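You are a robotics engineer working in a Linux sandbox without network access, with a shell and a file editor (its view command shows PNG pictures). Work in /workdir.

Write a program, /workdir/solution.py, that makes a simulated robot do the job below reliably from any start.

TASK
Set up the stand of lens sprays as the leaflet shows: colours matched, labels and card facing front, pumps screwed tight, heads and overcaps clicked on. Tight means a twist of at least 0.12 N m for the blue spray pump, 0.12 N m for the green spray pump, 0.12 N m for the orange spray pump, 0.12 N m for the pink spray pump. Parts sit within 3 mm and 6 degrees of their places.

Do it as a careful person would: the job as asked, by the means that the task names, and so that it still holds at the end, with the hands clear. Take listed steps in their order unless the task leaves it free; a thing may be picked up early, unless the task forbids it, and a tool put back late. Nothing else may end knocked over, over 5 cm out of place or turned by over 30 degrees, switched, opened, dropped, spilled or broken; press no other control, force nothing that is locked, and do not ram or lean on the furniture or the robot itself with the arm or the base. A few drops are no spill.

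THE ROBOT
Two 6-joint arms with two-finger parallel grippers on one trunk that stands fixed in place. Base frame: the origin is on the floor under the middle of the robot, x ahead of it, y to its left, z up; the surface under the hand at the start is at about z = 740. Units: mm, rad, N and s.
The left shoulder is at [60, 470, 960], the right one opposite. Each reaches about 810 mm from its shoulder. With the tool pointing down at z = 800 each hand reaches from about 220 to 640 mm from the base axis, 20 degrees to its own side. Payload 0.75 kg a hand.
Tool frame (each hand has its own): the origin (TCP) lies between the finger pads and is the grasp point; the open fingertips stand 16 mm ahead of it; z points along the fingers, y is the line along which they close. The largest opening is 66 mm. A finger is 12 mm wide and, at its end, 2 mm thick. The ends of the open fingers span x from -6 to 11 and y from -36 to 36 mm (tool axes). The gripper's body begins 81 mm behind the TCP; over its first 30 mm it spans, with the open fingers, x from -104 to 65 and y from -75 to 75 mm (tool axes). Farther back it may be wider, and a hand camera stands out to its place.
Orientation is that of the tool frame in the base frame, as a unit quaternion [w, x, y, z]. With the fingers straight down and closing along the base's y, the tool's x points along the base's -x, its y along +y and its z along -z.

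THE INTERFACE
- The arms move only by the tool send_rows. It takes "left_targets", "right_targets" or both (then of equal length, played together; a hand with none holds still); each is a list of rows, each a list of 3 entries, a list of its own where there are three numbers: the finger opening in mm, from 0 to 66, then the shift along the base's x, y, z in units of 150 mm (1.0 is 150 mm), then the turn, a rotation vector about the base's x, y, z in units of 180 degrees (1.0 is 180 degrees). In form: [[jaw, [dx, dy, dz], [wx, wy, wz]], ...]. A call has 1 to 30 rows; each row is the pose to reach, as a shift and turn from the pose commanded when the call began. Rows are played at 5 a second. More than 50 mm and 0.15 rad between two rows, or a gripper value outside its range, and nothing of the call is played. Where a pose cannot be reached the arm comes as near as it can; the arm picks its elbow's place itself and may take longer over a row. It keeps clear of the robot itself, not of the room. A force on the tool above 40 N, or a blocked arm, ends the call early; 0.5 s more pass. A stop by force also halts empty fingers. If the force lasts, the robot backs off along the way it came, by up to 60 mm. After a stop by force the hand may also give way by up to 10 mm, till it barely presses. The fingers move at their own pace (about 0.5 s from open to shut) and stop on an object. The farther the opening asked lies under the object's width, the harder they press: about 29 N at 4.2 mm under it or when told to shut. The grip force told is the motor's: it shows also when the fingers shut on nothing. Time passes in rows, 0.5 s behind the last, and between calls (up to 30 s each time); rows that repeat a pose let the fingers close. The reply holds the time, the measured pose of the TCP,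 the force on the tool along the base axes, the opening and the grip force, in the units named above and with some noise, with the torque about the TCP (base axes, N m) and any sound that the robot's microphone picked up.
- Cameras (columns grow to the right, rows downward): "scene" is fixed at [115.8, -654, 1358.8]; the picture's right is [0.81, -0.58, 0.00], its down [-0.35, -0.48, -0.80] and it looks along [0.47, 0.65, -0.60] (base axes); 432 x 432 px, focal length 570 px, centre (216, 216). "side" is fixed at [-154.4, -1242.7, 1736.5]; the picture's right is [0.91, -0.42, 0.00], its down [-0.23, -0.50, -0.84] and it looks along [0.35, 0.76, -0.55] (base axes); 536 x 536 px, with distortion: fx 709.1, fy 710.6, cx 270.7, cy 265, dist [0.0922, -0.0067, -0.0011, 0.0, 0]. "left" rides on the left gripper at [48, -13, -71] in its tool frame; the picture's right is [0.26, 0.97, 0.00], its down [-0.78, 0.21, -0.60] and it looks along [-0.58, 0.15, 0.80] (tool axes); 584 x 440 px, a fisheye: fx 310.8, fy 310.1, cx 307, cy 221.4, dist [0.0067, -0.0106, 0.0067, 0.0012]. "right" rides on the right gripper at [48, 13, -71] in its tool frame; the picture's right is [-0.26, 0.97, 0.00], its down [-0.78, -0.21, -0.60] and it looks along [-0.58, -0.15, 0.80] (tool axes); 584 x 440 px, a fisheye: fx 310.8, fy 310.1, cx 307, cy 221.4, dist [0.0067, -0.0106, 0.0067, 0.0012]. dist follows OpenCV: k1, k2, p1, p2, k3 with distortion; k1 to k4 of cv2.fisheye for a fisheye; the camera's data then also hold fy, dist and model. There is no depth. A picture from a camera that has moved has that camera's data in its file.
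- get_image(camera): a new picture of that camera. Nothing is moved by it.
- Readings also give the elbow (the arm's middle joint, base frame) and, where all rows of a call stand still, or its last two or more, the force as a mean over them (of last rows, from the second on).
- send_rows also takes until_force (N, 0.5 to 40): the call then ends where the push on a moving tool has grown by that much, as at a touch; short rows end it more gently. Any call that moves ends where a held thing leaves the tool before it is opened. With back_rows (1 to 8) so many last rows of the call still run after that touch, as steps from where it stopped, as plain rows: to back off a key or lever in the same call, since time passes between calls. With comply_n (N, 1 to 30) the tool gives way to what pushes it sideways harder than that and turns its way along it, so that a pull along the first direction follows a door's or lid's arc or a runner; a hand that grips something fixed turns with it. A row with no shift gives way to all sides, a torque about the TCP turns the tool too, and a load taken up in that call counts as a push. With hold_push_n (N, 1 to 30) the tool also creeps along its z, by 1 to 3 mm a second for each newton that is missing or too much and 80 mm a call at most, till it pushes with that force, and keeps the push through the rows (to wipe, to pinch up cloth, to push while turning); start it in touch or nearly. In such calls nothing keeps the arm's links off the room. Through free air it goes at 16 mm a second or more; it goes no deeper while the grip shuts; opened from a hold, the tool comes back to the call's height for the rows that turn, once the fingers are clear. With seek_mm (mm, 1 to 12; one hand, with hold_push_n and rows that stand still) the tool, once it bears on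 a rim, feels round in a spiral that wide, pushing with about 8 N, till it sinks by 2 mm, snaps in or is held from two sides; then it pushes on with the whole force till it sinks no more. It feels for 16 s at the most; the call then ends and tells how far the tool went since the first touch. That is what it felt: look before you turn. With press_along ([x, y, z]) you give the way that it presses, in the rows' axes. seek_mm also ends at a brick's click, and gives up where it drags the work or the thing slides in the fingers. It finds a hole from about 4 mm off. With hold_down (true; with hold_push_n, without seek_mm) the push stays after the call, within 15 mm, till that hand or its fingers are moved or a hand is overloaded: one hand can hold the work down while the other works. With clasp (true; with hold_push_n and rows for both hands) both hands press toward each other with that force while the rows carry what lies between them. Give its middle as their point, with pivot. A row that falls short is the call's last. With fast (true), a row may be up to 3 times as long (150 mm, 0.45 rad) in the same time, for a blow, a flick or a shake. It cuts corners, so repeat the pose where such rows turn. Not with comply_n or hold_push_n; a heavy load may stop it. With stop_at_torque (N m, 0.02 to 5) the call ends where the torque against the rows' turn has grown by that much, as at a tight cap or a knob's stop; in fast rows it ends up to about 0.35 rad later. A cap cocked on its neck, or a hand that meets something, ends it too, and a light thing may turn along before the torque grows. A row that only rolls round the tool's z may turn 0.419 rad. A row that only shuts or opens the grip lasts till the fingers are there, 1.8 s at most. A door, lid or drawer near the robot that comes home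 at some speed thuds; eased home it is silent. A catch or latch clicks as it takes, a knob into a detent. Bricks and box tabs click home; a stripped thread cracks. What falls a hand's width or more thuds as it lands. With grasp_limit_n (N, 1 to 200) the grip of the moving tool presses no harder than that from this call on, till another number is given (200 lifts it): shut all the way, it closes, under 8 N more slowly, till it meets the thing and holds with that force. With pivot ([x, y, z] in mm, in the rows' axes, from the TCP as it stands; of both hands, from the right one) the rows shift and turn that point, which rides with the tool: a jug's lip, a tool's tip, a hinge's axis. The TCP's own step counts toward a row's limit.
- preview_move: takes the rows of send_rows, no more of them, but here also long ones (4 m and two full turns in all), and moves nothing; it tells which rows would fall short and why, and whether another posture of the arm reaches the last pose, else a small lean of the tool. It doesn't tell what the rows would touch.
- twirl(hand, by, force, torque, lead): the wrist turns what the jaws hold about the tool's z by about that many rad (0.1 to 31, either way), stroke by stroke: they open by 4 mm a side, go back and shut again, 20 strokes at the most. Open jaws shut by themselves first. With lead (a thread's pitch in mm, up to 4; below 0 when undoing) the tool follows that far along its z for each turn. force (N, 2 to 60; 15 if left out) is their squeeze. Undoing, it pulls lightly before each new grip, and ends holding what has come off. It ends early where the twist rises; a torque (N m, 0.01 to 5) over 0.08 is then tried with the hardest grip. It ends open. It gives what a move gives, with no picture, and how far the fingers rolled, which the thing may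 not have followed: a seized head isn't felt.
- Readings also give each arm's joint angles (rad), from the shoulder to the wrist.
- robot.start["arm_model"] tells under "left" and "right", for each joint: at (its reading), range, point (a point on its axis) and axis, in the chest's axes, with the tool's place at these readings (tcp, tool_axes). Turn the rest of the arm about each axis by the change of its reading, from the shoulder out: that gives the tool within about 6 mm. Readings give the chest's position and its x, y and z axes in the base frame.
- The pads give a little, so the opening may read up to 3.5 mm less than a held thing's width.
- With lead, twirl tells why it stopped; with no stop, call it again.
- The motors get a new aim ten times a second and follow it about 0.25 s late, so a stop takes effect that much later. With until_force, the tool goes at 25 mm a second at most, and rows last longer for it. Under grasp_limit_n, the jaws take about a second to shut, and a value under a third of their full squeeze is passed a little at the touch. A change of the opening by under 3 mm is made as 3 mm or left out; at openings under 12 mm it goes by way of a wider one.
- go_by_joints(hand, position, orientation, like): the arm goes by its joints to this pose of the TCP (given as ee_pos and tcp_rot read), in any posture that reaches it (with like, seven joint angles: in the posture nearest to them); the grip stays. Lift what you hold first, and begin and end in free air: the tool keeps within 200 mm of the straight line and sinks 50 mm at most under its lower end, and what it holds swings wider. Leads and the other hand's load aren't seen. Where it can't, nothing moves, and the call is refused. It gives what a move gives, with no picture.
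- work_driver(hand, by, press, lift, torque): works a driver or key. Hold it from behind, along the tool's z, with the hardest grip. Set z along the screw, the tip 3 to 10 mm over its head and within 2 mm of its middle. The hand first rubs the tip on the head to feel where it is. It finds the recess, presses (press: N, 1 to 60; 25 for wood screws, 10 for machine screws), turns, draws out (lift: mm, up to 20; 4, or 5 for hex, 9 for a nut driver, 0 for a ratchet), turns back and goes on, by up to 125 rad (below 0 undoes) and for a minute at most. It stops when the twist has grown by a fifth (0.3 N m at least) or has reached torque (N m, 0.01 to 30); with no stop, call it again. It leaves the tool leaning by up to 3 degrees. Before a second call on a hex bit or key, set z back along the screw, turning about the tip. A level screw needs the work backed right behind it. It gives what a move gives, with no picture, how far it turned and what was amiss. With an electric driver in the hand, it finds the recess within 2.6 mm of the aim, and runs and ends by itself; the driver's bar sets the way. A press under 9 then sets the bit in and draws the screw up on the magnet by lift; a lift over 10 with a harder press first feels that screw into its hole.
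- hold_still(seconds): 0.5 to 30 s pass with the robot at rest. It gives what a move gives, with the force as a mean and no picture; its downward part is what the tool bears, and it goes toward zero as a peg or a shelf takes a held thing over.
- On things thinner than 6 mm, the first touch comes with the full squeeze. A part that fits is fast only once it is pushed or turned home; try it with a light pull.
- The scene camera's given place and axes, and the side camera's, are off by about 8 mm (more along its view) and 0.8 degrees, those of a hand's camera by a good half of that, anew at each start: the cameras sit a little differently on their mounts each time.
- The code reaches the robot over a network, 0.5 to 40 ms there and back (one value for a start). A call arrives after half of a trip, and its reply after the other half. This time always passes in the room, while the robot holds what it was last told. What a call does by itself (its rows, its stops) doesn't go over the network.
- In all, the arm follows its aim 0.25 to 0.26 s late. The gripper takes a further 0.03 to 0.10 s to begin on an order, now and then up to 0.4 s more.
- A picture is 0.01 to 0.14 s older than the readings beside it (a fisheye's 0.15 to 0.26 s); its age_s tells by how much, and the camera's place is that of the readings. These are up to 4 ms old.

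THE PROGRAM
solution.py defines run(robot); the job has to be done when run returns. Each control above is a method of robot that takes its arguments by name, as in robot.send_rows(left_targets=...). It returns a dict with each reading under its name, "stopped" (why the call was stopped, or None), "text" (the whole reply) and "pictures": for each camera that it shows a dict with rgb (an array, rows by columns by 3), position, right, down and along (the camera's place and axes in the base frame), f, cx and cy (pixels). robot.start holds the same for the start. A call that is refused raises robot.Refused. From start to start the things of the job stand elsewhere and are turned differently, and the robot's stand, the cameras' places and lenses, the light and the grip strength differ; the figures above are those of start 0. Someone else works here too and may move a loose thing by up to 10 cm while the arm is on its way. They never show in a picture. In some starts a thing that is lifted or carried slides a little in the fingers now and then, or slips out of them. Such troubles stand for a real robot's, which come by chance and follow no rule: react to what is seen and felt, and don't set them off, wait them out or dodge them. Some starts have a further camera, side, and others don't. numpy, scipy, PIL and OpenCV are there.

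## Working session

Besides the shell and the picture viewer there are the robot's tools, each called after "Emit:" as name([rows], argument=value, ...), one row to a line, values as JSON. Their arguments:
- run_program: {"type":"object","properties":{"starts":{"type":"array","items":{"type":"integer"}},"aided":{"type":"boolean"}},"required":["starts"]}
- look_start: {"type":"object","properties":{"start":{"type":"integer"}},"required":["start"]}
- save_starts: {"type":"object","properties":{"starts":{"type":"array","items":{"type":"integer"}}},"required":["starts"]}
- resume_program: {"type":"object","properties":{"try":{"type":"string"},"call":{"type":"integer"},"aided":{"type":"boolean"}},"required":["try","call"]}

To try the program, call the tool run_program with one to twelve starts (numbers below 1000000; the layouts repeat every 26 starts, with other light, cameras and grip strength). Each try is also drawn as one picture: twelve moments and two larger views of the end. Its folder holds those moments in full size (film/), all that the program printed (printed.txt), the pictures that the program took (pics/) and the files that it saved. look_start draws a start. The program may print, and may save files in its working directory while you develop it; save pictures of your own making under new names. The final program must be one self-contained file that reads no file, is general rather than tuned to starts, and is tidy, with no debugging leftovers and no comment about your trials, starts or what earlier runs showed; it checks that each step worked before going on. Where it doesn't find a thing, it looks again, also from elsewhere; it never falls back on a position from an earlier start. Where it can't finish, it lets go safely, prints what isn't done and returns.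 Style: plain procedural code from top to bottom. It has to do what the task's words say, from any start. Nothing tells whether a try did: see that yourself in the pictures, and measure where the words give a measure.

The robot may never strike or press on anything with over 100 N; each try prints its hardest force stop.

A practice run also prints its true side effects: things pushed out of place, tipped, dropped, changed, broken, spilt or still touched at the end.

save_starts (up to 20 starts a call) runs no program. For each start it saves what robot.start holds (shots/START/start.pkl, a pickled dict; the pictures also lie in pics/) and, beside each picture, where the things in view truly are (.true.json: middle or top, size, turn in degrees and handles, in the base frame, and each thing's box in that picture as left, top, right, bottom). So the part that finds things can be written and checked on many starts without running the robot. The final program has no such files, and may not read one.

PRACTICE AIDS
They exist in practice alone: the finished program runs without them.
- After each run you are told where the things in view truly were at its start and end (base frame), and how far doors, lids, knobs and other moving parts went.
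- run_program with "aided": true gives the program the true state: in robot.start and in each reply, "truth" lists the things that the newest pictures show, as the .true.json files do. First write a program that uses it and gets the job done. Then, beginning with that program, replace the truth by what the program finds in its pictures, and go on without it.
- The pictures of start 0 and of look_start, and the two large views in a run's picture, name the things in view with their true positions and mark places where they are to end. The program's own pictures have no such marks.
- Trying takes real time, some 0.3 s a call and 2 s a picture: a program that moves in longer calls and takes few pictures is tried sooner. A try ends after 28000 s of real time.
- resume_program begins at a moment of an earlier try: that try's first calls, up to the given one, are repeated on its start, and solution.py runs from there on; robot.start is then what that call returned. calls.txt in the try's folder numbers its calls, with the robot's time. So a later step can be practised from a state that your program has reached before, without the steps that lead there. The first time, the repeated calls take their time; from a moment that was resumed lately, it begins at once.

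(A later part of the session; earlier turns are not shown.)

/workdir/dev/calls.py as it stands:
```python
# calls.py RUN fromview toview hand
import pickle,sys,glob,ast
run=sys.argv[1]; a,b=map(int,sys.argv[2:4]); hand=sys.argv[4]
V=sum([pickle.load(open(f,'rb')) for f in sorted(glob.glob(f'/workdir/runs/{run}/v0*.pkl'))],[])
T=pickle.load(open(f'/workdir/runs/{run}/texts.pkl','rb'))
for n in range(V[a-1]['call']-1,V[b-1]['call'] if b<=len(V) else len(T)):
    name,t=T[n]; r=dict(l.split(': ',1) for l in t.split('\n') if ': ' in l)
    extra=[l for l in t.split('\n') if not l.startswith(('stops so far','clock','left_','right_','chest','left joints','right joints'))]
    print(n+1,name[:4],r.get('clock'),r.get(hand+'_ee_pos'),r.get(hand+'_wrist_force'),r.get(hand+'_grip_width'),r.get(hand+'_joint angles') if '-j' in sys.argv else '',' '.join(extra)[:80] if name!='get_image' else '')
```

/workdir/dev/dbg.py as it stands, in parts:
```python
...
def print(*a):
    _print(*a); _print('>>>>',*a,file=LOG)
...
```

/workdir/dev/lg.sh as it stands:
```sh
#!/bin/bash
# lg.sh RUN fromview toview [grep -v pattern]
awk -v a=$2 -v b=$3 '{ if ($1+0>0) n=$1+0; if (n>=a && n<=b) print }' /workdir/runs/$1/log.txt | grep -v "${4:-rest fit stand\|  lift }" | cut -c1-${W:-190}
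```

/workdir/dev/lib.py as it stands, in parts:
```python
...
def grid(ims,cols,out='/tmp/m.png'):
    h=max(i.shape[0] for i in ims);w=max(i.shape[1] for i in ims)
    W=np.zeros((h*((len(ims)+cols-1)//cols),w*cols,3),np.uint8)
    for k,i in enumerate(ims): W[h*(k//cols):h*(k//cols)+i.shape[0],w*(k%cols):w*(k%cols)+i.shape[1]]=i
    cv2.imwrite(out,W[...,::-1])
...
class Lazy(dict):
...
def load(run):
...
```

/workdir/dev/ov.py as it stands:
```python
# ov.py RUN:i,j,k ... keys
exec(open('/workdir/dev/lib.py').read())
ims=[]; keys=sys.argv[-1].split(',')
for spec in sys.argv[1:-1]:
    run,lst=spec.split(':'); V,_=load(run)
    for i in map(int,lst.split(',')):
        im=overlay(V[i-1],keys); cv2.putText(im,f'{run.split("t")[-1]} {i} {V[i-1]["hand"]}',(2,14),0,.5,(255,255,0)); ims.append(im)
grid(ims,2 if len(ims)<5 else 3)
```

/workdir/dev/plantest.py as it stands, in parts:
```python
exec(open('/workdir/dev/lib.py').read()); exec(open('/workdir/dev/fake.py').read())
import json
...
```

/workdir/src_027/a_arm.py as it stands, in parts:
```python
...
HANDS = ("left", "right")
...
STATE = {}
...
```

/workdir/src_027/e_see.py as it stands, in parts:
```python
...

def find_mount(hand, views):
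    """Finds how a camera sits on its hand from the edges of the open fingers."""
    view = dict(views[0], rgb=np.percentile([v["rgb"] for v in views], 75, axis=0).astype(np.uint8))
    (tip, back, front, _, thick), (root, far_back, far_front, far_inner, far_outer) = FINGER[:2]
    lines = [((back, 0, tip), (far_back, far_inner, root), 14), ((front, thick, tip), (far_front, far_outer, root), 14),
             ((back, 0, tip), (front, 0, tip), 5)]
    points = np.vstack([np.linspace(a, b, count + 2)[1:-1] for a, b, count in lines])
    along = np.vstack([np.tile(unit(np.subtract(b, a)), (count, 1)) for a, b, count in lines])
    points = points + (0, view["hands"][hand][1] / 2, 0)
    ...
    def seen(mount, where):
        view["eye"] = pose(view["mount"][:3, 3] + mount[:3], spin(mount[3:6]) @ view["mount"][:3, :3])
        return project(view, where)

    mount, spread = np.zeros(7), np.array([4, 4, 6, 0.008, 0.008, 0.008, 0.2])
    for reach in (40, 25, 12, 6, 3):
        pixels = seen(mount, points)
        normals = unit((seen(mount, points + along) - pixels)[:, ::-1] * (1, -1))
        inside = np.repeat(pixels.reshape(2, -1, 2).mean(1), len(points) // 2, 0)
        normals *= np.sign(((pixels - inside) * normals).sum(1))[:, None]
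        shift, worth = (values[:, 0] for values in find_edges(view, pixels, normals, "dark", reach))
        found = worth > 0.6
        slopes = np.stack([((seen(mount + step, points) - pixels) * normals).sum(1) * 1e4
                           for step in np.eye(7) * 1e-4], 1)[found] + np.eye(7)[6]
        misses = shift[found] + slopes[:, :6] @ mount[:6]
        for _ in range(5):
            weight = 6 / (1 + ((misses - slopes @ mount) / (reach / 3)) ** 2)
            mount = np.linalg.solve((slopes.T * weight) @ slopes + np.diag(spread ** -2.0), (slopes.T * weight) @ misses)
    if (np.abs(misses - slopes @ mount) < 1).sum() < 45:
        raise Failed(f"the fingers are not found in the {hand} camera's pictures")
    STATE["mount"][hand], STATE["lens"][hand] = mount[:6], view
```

```bash
cd /workdir; cat > /tmp/fm.py <<'EOF'
exec(open('/workdir/dev/lib.py').read())
import inspect as _i
src=open('/workdir/src/e_see.py').read(); src=src[src.index('def find_mount'):]
src=src.replace('    if (np.abs(misses - slopes @ mount) < 1).sum() < 45:','    STATE["x"]=(view,seen(mount,points),found,(np.abs(misses - slopes @ mount) < 1).sum(),mount)\n    if 0:')
exec(src); ims=[]
for d in sorted(sum([glob.glob(f'/workdir/runs/{r}*') for r in sys.argv[1:]],[])):
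    V=[Lazy(v) for v in pickle.load(open(d+'/v0000.pkl','rb'))[:22]]
    for v in V: v.pop('rgb')
    STATE.update(mount={},lens={}); o=[]
    for h in HANDS:
        own=[v for v in V if v['hand']==h]
        if not own: continue
        for v in own: v['rgb']
        find_mount(h,own); view,px,found,n,m=STATE['x']; o.append('%d/%d %s'%(n,found.sum(),m[:3].round(1)))
        if n<50:
            im=view['rgb'].copy()
            for p,f in zip(px,found): cv2.circle(im,tuple(np.round(p).astype(int)),2,(0,255,0) if f else (255,0,0),-1)
            ims.append(im)
    print(d.split('/')[-1],*o)
if ims: grid(ims,2)
EOF
python3 /tmp/fm.py 028; sed -n '/^def look/,/^def /p' src/c_cam.py; sed -n '/^def place_view/,/^def /p' src/c_cam.py
```

```text
028_start104 66/66 [ 5.   0.1 -1.6] 66/66 [ 0.2  1.5 -2.7]
028_start106 66/66 [ 6.7  0.8 -5.6] 66/66 [ 0.5  1.8 -7.1]
028_start108 61/61 [ 3.7 -0.7 -3.7] 66/66 [-2.  -5.6  4.4]
028_start109 66/66 [-2.   4.4  3.8] 66/66 [ 4.   0.6 -4.8]
028_start112 66/66 [ 3.2  5.3 -1. ] 66/66 [1.6 6.4 0.3]
028_start113 39/39 [ 0.2  5.6 -3.8]
028_start116 66/66 [ 2.7  1.6 -4.3] 66/66 [-1.8 -0.9  3.3]
028_start119 65/65 [2.1 6.1 6. ] 62/62 [-5.9 -5.6  4. ]
028_start122 66/66 [  2.7   1.5 -10.4] 66/66 [ 1.7  1.1 -7.9]
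028_start123 66/66 [-0.3 -4.8  2.5] 60/60 [-5.3 -0.8  7.6]
028_start125 66/66 [-3.8  1.5  4.7] 66/66 [-0.3  1.7 -6.5]
028_start127 66/66 [ 0.8  1.6 -5.4] 66/66 [-0.6 -1.7  0.7]
def look(hand):
    picture = call("get_image", camera=hand)["pictures"][hand]
    return make_view(hand, picture, STATE["reading"])


def bent_angle(view, angle):
def place_view(view, offset, mount):
    tool, view["eye"] = camera_pose(view, offset, mount)
    view["hands"][view["hand"]] = (tool, view["hands"][view["hand"]][1])


def look(hand):
```

View /tmp/m.png

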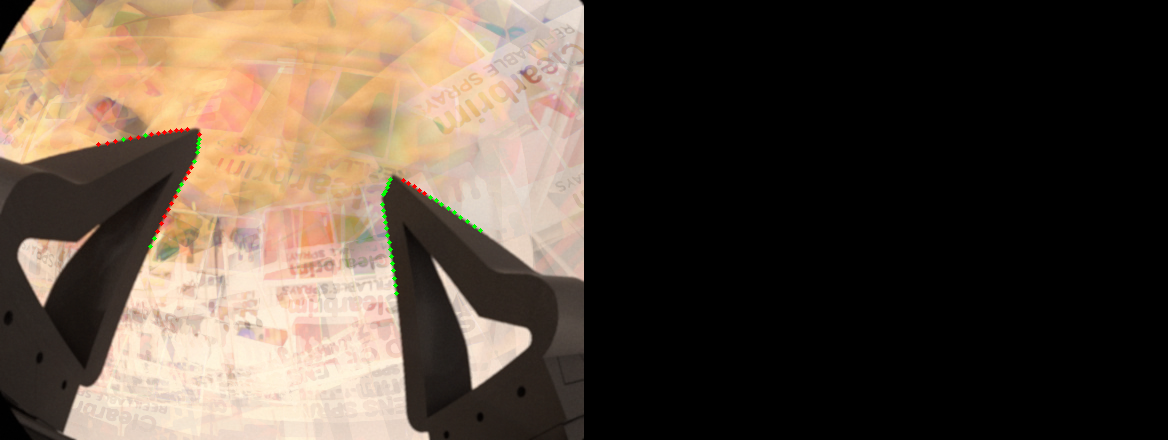

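```bash
cd /workdir; sed -n 1,45p src/c_cam.py; cat > /tmp/wb.py <<'EOF'
exec(open('/workdir/dev/lib.py').read())
R=[]
for d in sorted(sum([glob.glob(f'/workdir/runs/{r}*') for r in sys.argv[1:]],[])):
    V=[Lazy(v) for v in pickle.load(open(d+'/v0000.pkl','rb'))[:22]]
    for v in V: v.pop('rgb')
    for h in HANDS:
        own=[v['rgb'][::4,::4].reshape(-1,3).astype(float) for v in V if v['hand']==h]
        if not own: continue
        A=np.array(own); P=A.reshape(-1,3)
        fing=(A.max(0).max(1)<120)&(np.median(A,0).max(1)>25); f=np.median(A[:,fing].reshape(-1,3),0)
        P=P[(P.max(1)<245)&(P.min(1)>100)]; P=P[P.min(1)>np.percentile(P.min(1),75)]; w=np.median(P/P[:,1:2],0)
        R.append((w[0]/w[2],d.split('t')[-1],h[0],w[[0,2]],(f/f[1])[[0,2]],f[1]))
R.sort(key=lambda r:r[0])
for r in R[:6]+R[6:-8:8]+R[-8:]: print(round(r[0],2),*r[1:])
EOF
python3 /tmp/wb.py 024 025 026 028
```

```text
# ---------------------------------------------------------------- cameras

def make_view(hand, picture, reading):
    """A hand camera's picture together with the arm's readings at that moment."""
    q, tool = read_arm(hand, reading)
    left, _, right = np.linalg.svd(np.array([picture["right"], picture["down"], picture["along"]]).T)
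    view = {"hand": hand, "rgb": np.asarray(picture["rgb"], np.uint8), "q": q,
            "slip": tool[:3, 3] - forward(hand, q)[:3, 3],
            "mount": inverse(tool) @ pose(picture["position"], left @ right),
            "focal": np.array([picture["f"], picture["fy"]]),
            "middle": np.array([picture["cx"], picture["cy"]]), "dist": np.asarray(picture["dist"]),
            "hands": {h: (tool_pose(h, reading), reading[h + "_grip_width"]) for h in HANDS}}
    place_view(view, STATE["offset"][hand], STATE["mount"][hand])
    return view


def camera_pose(view, offset, mount):
    tool = moved(forward(view["hand"], view["q"] + offset), view["slip"])
    return tool, tool @ pose(view["mount"][:3, 3] + mount[:3], spin(mount[3:]) @ view["mount"][:3, :3])


def place_view(view, offset, mount):
    tool, view["eye"] = camera_pose(view, offset, mount)
    view["hands"][view["hand"]] = (tool, view["hands"][view["hand"]][1])


def look(hand):
    picture = call("get_image", camera=hand)["pictures"][hand]
    return make_view(hand, picture, STATE["reading"])


def bent_angle(view, angle):
    k = view["dist"]
    return 1 + angle ** 2 * (k[0] + angle ** 2 * (k[1] + angle ** 2 * (k[2] + angle ** 2 * k[3])))


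def project(view, points):
    """Pixels of points of the base frame."""
    local = (points - view["eye"][:3, 3]) @ view["eye"][:3, :3]
    angle = np.minimum(np.arctan2(norm(local[..., :2]), local[..., 2]), 1.5)
    return view["middle"] + view["focal"] * unit(local[..., :2]) * (angle * bent_angle(view, angle))[..., None]


def local_rays(view, pixels):
    flat = (np.asarray(pixels, float) - view["middle"]) / view["focal"]
0.85 116 l [0.89 1.05] [0.92 1.03] 36.0
0.86 64 l [0.91 1.05] [0.91 1.06] 34.0
0.91 36 l [0.94 1.04] [0.95 1.  ] 37.0
0.93 127 l [0.96 1.03] [1.02 1.  ] 41.0
0.94 102 r [0.96 1.01] [0.95 0.97] 38.0
0.96 100 l [0.97 1.01] [1.03 0.97] 37.0
0.96 38 l [0.96 1.  ] [1.03 0.97] 32.0
1.0 104 l [0.99 0.99] [1.05 0.95] 39.0
1.01 91 l [1.01 1.  ] [1.1  0.93] 42.0
1.03 108 r [0.98 0.95] [1.03 0.89] 38.0
1.04 44 l [1.01 0.98] [1.11 0.91] 35.0
1.04 51 l [0.99 0.95] [1.06 0.88] 34.0
1.06 89 l [1.01 0.95] [1.12 0.88] 34.0
1.07 127 r [1.03 0.96] [1.06 0.92] 36.0
1.09 122 r [1.01 0.93] [1.06 0.91] 33.0
1.11 123 l [1.02 0.92] [1.14 0.84] 37.0
1.14 26 r [1.05 0.93] [1.17 0.85] 41.0
1.14 106 l [1.07 0.94] [1.18 0.88] 33.0
1.14 49 r [1.03 0.9 ] [1.06 0.85] 33.0
1.16 113 l [1.08 0.94] [1.19 0.86] 36.0
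1.16 85 r [1.03 0.89] [1.11 0.86] 35.0
1.17 119 r [1.07 0.91] [1.17 0.8 ] 35.0
1.18 85 l [1.04 0.89] [1.12 0.84] 32.0
1.18 68 r [1.06 0.9 ] [1.1  0.83] 29.0
1.24 65 r [1.09 0.88] [1.16 0.84] 31.0
```

```bash
cd /workdir; python3 /tmp/fm.py 024 025 026 028 > /tmp/a.txt; sed -i 's/find_edges(view, pixels, normals, "dark", reach))/find_edges(view, pixels, normals, "shade", reach))/' src/e_see.py; python3 /tmp/fm.py 024 025 026 028 > /tmp/b.txt; python3 - <<'EOF'
import re,numpy as np
A,B=[np.array([[float(x) for x in (m[0]+' '+m[2]).split()] for m in re.findall(r'(\d+)/(\d+) \[(.*?)\]',open(f).read())]) for f in('/tmp/a.txt','/tmp/b.txt')]
print(np.sort(A[:,0])[:12],np.sort(B[:,0])[:12],np.abs(A-B)[:,1:].max(0))
EOF
python3 dev/cs.py 028 | cut -c1-330
```

```text
[39. 46. 58. 60. 61. 62. 65. 66. 66. 66. 66. 66.] [66. 66. 66. 66. 66. 66. 66. 66. 66. 66. 66. 66.] [0.1 0.2 0.1]
104 
 76 left 0 -85 30  4.1 -90 30  0.5 -4: 
 78 right -60 88 51  3.1 90 50  2.1 0: 
 89 left 60 -90 30  3.5 -89 30  5.5 0: 
   94> -4,-1,34 0,6,33 -2,7,29 0,11,26 0,13,24 0,13,22 1,15,20 0,15,17 -2,15,16 -1,17,15 1,22,14 SI 0,18,16 -1,11,19 -1,11,17 -1,11,17 -1,11,17 0,11,11 0,11,11 
   114> -3,0,34 -2,3,31 0,7,28 0,6,27 1,8,25 -1,8,20 1,11,20 0,11,16 0,11,14 1,12,12 SI 0,9,12 0,9,10 0,10,7 0,12,3 END 0.46 -0.62 18.62 
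 448 left 0 -85 35  4.9 -91 30  2.1 -4: 
   453> -3,0,35 -4,3,33 0,6,31 1,6,32 -1,7,24 -1,7,23 0,9,20 1,8,20 1,10,19 0,12,14 SI 0,11,15 0,11,11 0,12,8 EN[-0.5  22.2   6.86] 30.26 LE[ 0.  5. 10.] 44 LE[ 0. -0.  6.] 12 LE[ 0. -1.  2.] 4 END 0.46 0.5  1.62
106 
 383 left 0 -83 40  2.7 -91 40  0.4 -4: 
   388> 0,1,33 0,1,28 0,0,29 -1,0,29 -1,1,29 1,2,28 1,3,23 1,3,22 1,3,22 0,3,19 0,4,19 0,4,17 1,6,15 SI 0,5,14 0,6,9 EN[-0.22 16.54  8.19] 31.76 LE[ 0.  0. 14.] 36 LE[-0. -1.  6.] 10 LE[ 0. -1.  2.] 3 END 0.45 -1.38 -1.44
108 
 373 left 0 -87 60  1.1 -94 60  1.1 0: 
   378> 0,-2,34 -3,-2,27 -2,1,24 -1,2,21 -1,4,21 1,5,22 1,6,23 2,6,23 2,4,24 1,4,23 0,4,19 0,4,18 -1,5,19 1,7,16 SI 0,4,18 0,6,13 0,7,10 EN[-0.41 17.99  8.  ] 32.87 LE[-0. -0. 14.] 35 LE[-0. -1.  6.] 9 LE[-0. -1.  5.] 3 LE[-0. -1.  1.] 1 END 0.55 -0.52 -1.45
109 
 407 left 0 -84 30  3.1 -91 30  1.6 -4: 
   411> 0,-1,36 -1,0,31 -1,0,30 -2,1,24 -2,3,20 1,4,20 2,4,20 2,4,20 2,4,19 2,4,18 1,5,15 SI 0,3,13 0,3,11 0,3,10 EN[ 0.18 12.48  9.87] 33.39 LE[-0. 13.  2.] 35 LE[-0. 13.  2.] 25 LE[-0.  3. 11.] 33 LE[ 0. -9. 45.] 40 !!its corner has left the slot !!it is not seen over the groov !!it is not seen over the groov !!it is not seen 
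   447> 15,-8,25 15,-11,37 14,-12,33 10,-13,30 8,-14,28 8,-15,26 8,-15,24 8,-17,24 8,-17,22 8,-18,22 8,-19,21 7,-20,22 7,-22,22 7,-22,22 7,-22,22 5,-28,21 -3,-31,21 -3,-32,22 -3,-31,23 -4,-31,22 -3,-30,21 -2,-29,18 
   471> 3,0,34 2,-2,35 -1,-3,33 -2,-3,28 -2,-2,26 -1,2,20 0,3,17 SI 0,1,17 0,2,12 0,2,12 0,2,10 EN[ 0.43 14.26  8.84] 31.9 LE[-0. -0. 11.] 34 LE[ 0. -1.  2.] 5 LE[ 0. -1.  5.] 5 LE[ 0. -1.  2.] 2 END 0.49 0.85 1.72
112 
 414 left 0 -82 40  2.7 -91 40  0.4 -4: 
   419> 0,-1,34 -1,1,26 -1,1,26 -1,2,25 0,4,24 0,4,23 -1,7,20 0,7,17 0,8,15 SI 0,7,16 0,8,13 0,8,11 0,11,5 EN[-0.52 20.3   4.2 ] 29.61 LE[-0.  1.  5.] 29 LE[-0. -1. -0.] 4 LE[ 0. -1.  0.] 0 END 0.5 -0.67 -0.4 
113 
116 
 377 left 102 -86 20  8.3 -93 20  6.5 -4: 
   383> 1,0,31 0,1,27 0,1,28 -1,1,25 -2,2,22 0,3,22 1,3,21 0,3,21 0,3,21 0,3,19 1,3,18 1,4,16 SI 0,1,15 0,1,11 0,3,7 EN[-0.35 14.59  5.66] 29.32 LE[-0. -0. 17.] 40 LE[-0. -1.  9.] 13 LE[-0.  0.  0.] 3 END 0.61 -0.98  0.18
119 
 423 left 102 -70 33  40 -92 35  3.7 -16: 
 427 right -60 87 31  3.5 88 30  3.6 0: 
   432> 0,2,35 -1,1,31 -1,0,29 1,-1,30 2,-2,28 -1,-3,22 -1,-2,21 -1,-4,20 2,-7,19 3,-7,20 3,-6,19 3,-6,19 2,-1,21 1,-1,13 SI 0,2,12 0,2,12 0,1,7 EN[  0.55 -13.07   6.81] 27.69 LE[ 0. -4.  7.] 30 LE[0. 1. 4.] 6 LE[-0.  1.  0.] 0 END 0.52 -1.82 -0.45
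122 
 85 left 0 -85 30  7.5 -91 30  0.5 -4: 
 87 right -60 89 50  3.1 89 50  2.1 0: 
 98 left 102 -90 20  5.3 -90 20  6.9 0: 
   103> 0,-1,30 -1,-1,30 -2,1,26 1,4,25 -1,4,21 -1,6,18 0,6,18 -1,8,16 1,9,16 1,10,16 1,11,14 1,12,12 SI 0,7,12 0,7,11 0,9,6 0,9,4 END 0.44 -1.31 20.37 
 435 left 0 -83 35  5.1 -92 30  0.5 -4: 
 437 right -60 87 41  3.2 88 40  2.5 0: 
   442> 2,1,35 1,1,33 2,1,33 1,0,29 0,0,27 0,-1,27 -1,-1,24 -1,-1,24 -2,-1,21 -2,-4,14 SI 0,-11,9 EN[ -1.81 -15.11  10.28] 33.7 LE[-0.  0.  9.] 31 LE[0. 1. 1.] 5 LE[ 0.  1. -0.] 1 END 0.54 -0.48 -0.19
123 
 407 left 102 -74 34  31.4 -89 35  3.7 -12: 
 411 right -102 90 15  5.5 91 15  7.5 0: 
   416> 1,0,39 1,0,38 1,0,37 0,0,32 -3,0,27 -2,-4,23 0,-5,22 0,-5,21 0,-6,14 SI 0,-7,13 0,-7,13 0,-8,12 0,-9,11 0,-10,8 EN[ -0.43 -19.52   8.21] 28.34 LE[ 0. -4.  1.] 27 LE[-0.  1.  5.] 7 LE[0. 1. 1.] 1 END 0.51 2.08 0.12
125 
 77 left 0 -83 40  3.3 -90 40  0.2 -4: 
 80 right -60 89 50  3.1 90 50  2.1 0: 
 92 left 60 -90 40  3.2 -88 40  2.7 0: 
   97> -1,0,31 1,1,30 1,1,29 0,1,27 -1,2,23 -1,4,18 -1,5,16 1,6,15 2,8,15 2,9,12 SI 0,4,13 0,5,11 0,6,9 0,8,3 END 0.45 -0.79 19.16 
 420 left 60 -90 35  3.5 -91 30  2.8 0: 
   425> 1,0,33 1,0,33 1,-1,33 1,0,30 0,0,28 -1,2,24 -1,1,24 -2,1,23 -2,4,20 1,5,20 2,4,21 1,5,19 1,6,17 SI 0,6,13 0,7,10 EN[-0.04 16.53  9.71] 33.48 LE[ 0. -1. 17.] 39 LE[ 0. -1.  9.] 14 LE[ 0. -1.  8.] 9 LE[-0. -1.  2.] 3 END 0.49 -0.67  0.79
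127 
 77 left 0 -83 40  2.8 -90 40  0.2 -4: 
 80 right -60 89 51  3.1 90 50  2.1 0: 
 94 left 60 -90 40  3.2 -89 40  2.4 0: 
   99> -1,1,29 2,1,28 2,1,26 1,1,27 -1,1,25 -1,3,21 0,4,20 0,6,17 3,6,17 0,7,13 SI 0,4,14 0,4,14 0,4,14 0,2,14 0,1,14 -1,-3,15 -1,-6,16 
   118> 4,-1,35 2,-5,35 1,-5,33 -3,-4,25 -4,-2,21 -1,3,20 1,5,18 2,4,17 1,3,18 2,1,18 0,2,14 -1,-1,15 0,-1,14 0,0,14 SI 0,-2,12 0,-2,9 0,-1,6 0,1,3 END 0.5 -0.08 18.24 
 504 left 0 -83 34  2.9 -92 30  1.2 -4: 
   508> -1,-2,36 -1,-1,34 -1,0,35 1,1,34 2,2,31 1,3,30 -2,4,24 -2,4,23 -2,6,20 -1,6,20 1,7,20 2,8,19 2,8,19 4,7,19 5,6,20 5,5,20 
   526> 0,-2,35 0,-2,35 0,-1,34 -1,-1,32 -1,1,28 0,2,25 0,3,21 0,4,19 0,4,18 0,5,17 0,6,12 SI 0,5,11 0,6,8 EN[ 0.13 17.81  7.37] 32.53 LE[0. 1. 9.] 32 LE[ 0. -0.  3.] 7 LE[-0. -0. -1.] 0 END 0.53 -1.29 -0.78
```

```bash
cd /workdir; W=170 dev/lg.sh 028_start109 425 448 "desc|lift|rest fit|corner \["; python3 dev/calls.py 028_start109 426 431 left | cut -c1-170; python3 dev/ov.py 028_start109:426,427,428,429,430,434 card,stand
```

```text
 425 held fit card [0.6] [ 0.21 -0.02  0.1 ] [ 0.22 -0.07 -0.11]
 425   corner [-0.    2.82 10.23] [0.92 0.85 0.27]
 427 rest fit stand 0.35 [-0.02  0.5  -1.13] 0.17
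 427 held fit card [0.57] [0.9  0.24 0.19] [ 0.02 -0.21 -0.04]
 427 held fit card [0.57] [0.1  0.06 0.06] [ 0.02 -0.05  0.  ]
 427 held fit card [0.57] [0.01 0.   0.01] [ 0.   -0.01 -0.  ]
 427  ENDS [ 0.18 12.48  9.87] 33.39
 428 rest fit stand 0.34 [ 0.34 -1.05 -0.09] 0.1
 428 held fit card [0.09 0.49 0.5  0.49 0.08 0.23 0.06] [ 4.76 -1.65 -7.71] [0.77 2.7  0.1 ]
 428  LEVEL [-0. 13.  2.] 35
 429 rest fit stand 0.35 [ 0.1  -0.37 -0.3 ] -0.01
 429 held fit card [0.1  0.53 0.53 0.53 0.08 0.48 0.07] [  6.86  -0.11 -15.16] [ 0.33  6.24 -0.5 ]
 429  LEVEL [-0. 13.  2.] 25
 430 rest fit stand 0.11 [-1.58 -1.82 -0.71] 0.28
 430 held fit card [0.46 0.47] [ 1.54 -0.47  0.1 ] [0.11 0.2  0.03]
 430  LEVEL [-0.  3. 11.] 33
 431 rest fit stand 0.12 [-3.94 -1.31 -0.09] 0.7
 431 held fit card [0.27 0.5  0.5  0.49 0.5  0.07 0.08] [11.    2.11  2.14] [ 0.13  0.68 -1.93]
 431  LEVEL [ 0. -9. 45.] 40
>>>> card: its corner has left the slot
 431 TROUBLE card_to_slot 2117
 432 rest fit stand 0.12 [ 2.2  -2.53  3.79] -0.21
 433 rest fit stand 0.41 [ 9.35 -1.83 -2.47] 0.17
 435 rest fit stand 0.38 [ 0.88 -1.98 -1.19] -0.07
 435 held fit card [0.13 0.13 0.15 0.11 0.18 0.08 0.17] [0.22 2.57 1.85] [-0.26 -0.9   0.25]
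 435 held fit card [0.18 0.19 0.15 0.12 0.18 0.08 0.2 ] [1.55 0.33 3.34] [-0.2  -1.59  0.28]
 435 held fit card [0.18 0.19 0.15 0.15 0.19 0.07 0.18] [0.13 0.33 0.42] [ 0.25 -0.21  0.13]
>>>> card: it is not seen over the groove
 435 TROUBLE card_to_slot 2128
 436 rest fit stand 0.39 [ 1.62 -0.18  0.83] -0.0
 438 rest fit stand 0.38 [-1.48  0.06 -0.63] 0.06
 438 held fit card [0.18 0.2  0.2  0.15 0.18 0.1  0.15] [ 1.42 -0.2   0.11] [ 0.09 -0.39 -0.45]
 438 held fit card [0.18 0.18 0.19 0.15 0.18 0.09 0.11] [ 0.22 -0.09  0.19] [ 0.14 -0.18 -0.2 ]
 438 held fit card [0.18 0.18 0.19 0.16 0.18 0.09 0.15] [0.12 0.03 0.21] [ 0.22 -0.14 -0.15]
>>>> card: it is not seen over the groove
 438 TROUBLE card_to_slot 2139
 439 rest fit stand 0.38 [ 2.39 -1.5   0.31] -0.44
 441 rest fit stand 0.42 [-1.75  2.75 -0.08] 0.68
 441 held fit card [0.19 0.19 0.17 0.17 0.16 0.1  0.14] [-1.52  1.61 -0.79] [-0.15  0.11  0.34]
 441 held fit card [0.19 0.17 0.18 0.2  0.16 0.07 0.13] [-0.09  0.2  -0.14] [0.03 0.08 0.1 ]
 441 held fit card [0.19 0.17 0.15 0.2  0.16 0.07 0.13] [-0.03  0.04 -0.04] [-0.01  0.03  0.03]
>>>> card: it is not seen over the groove
 441 TROUBLE card_to_slot 2148
 442 rest fit stand 0.39 [ 1.   -1.72  0.01] -0.61
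 444 rest fit stand 0.45 [-0.96  1.1  -0.67] 0.61
 444 held fit card [0.2  0.2  0.18 0.17 0.21 0.09 0.13] [-0.16  0.14  0.65] [0.02 0.16 0.38]
 444 held fit card [0.19 0.18 0.18 0.18 0.21 0.1  0.15] [-0.05  0.27  0.22] [ 0.   -0.05  0.29]
 444 held fit card [0.2  0.18 0.18 0.14 0.18 0.08 0.14] [-0.01  0.12  0.07] [ 0.   -0.02  0.11]
>>>> card: it is not seen over the groove
 444 TROUBLE card_to_slot 2157
 445 rest fit stand 0.39 [ 0.9  -0.42  0.16] -0.29
 447 rest fit stand 0.39 [-1.85 -0.37 -0.97] 0.09
 447 held fit card [0.2  0.16 0.19 0.16 0.19 0.1  0.19] [ 0.67 -0.74 -0.41] [ 0.18 -0.22 -0.26]
 447 held fit card [0.2  0.19 0.18 0.16 0.18 0.09 0.2 ] [-0.01 -0.23  0.01] [ 0.1  -0.06 -0.11]
 447 held fit card [0.2  0.18 0.19 0.16 0.19 0.1  0.19] [ 0.   -0.07 -0.01] [ 0.01 -0.   -0.06]
 447 rest fit stand 0.44 [ 0.16 -1.08 -0.1 ] -0.01
 447 MARK card_over 2166
 448 held fit card [0.14 0.17 0.17 0.1  0.32 0.12 0.2 ] [-19.09  10.15  29.19] [ 2.29 -5.17  1.35]
 448   corner [15.03 -7.88 24.84] [-5.14  0.1  -2.97]
2107 get_ None None None None  
2108 send 2600.6 [505.0, -38.1, 928.5] [3.2, -2.4, 2.8] 2.0  
2109 get_ None None None None  
2110 send 2605.3 [507.3, -46.5, 924.0] [-15.1, 13.9, 2.8] 2.0  
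2111 get_ None None None None  
2112 send 2609.6 [502.9, -40.1, 918.5] [9.2, -3.6, 5.4] 2.0  
2113 get_ None None None None  
2114 send 2613.7 [508.7, -48.5, 918.0] [-10.3, 11.3, 6.8] 2.0  
2115 get_ None None None None  
2116 send 2618.1 [516.1, -37.5, 933.3] [6.0, -0.2, 15.4] 2.2  
2117 get_ None None None None  
```

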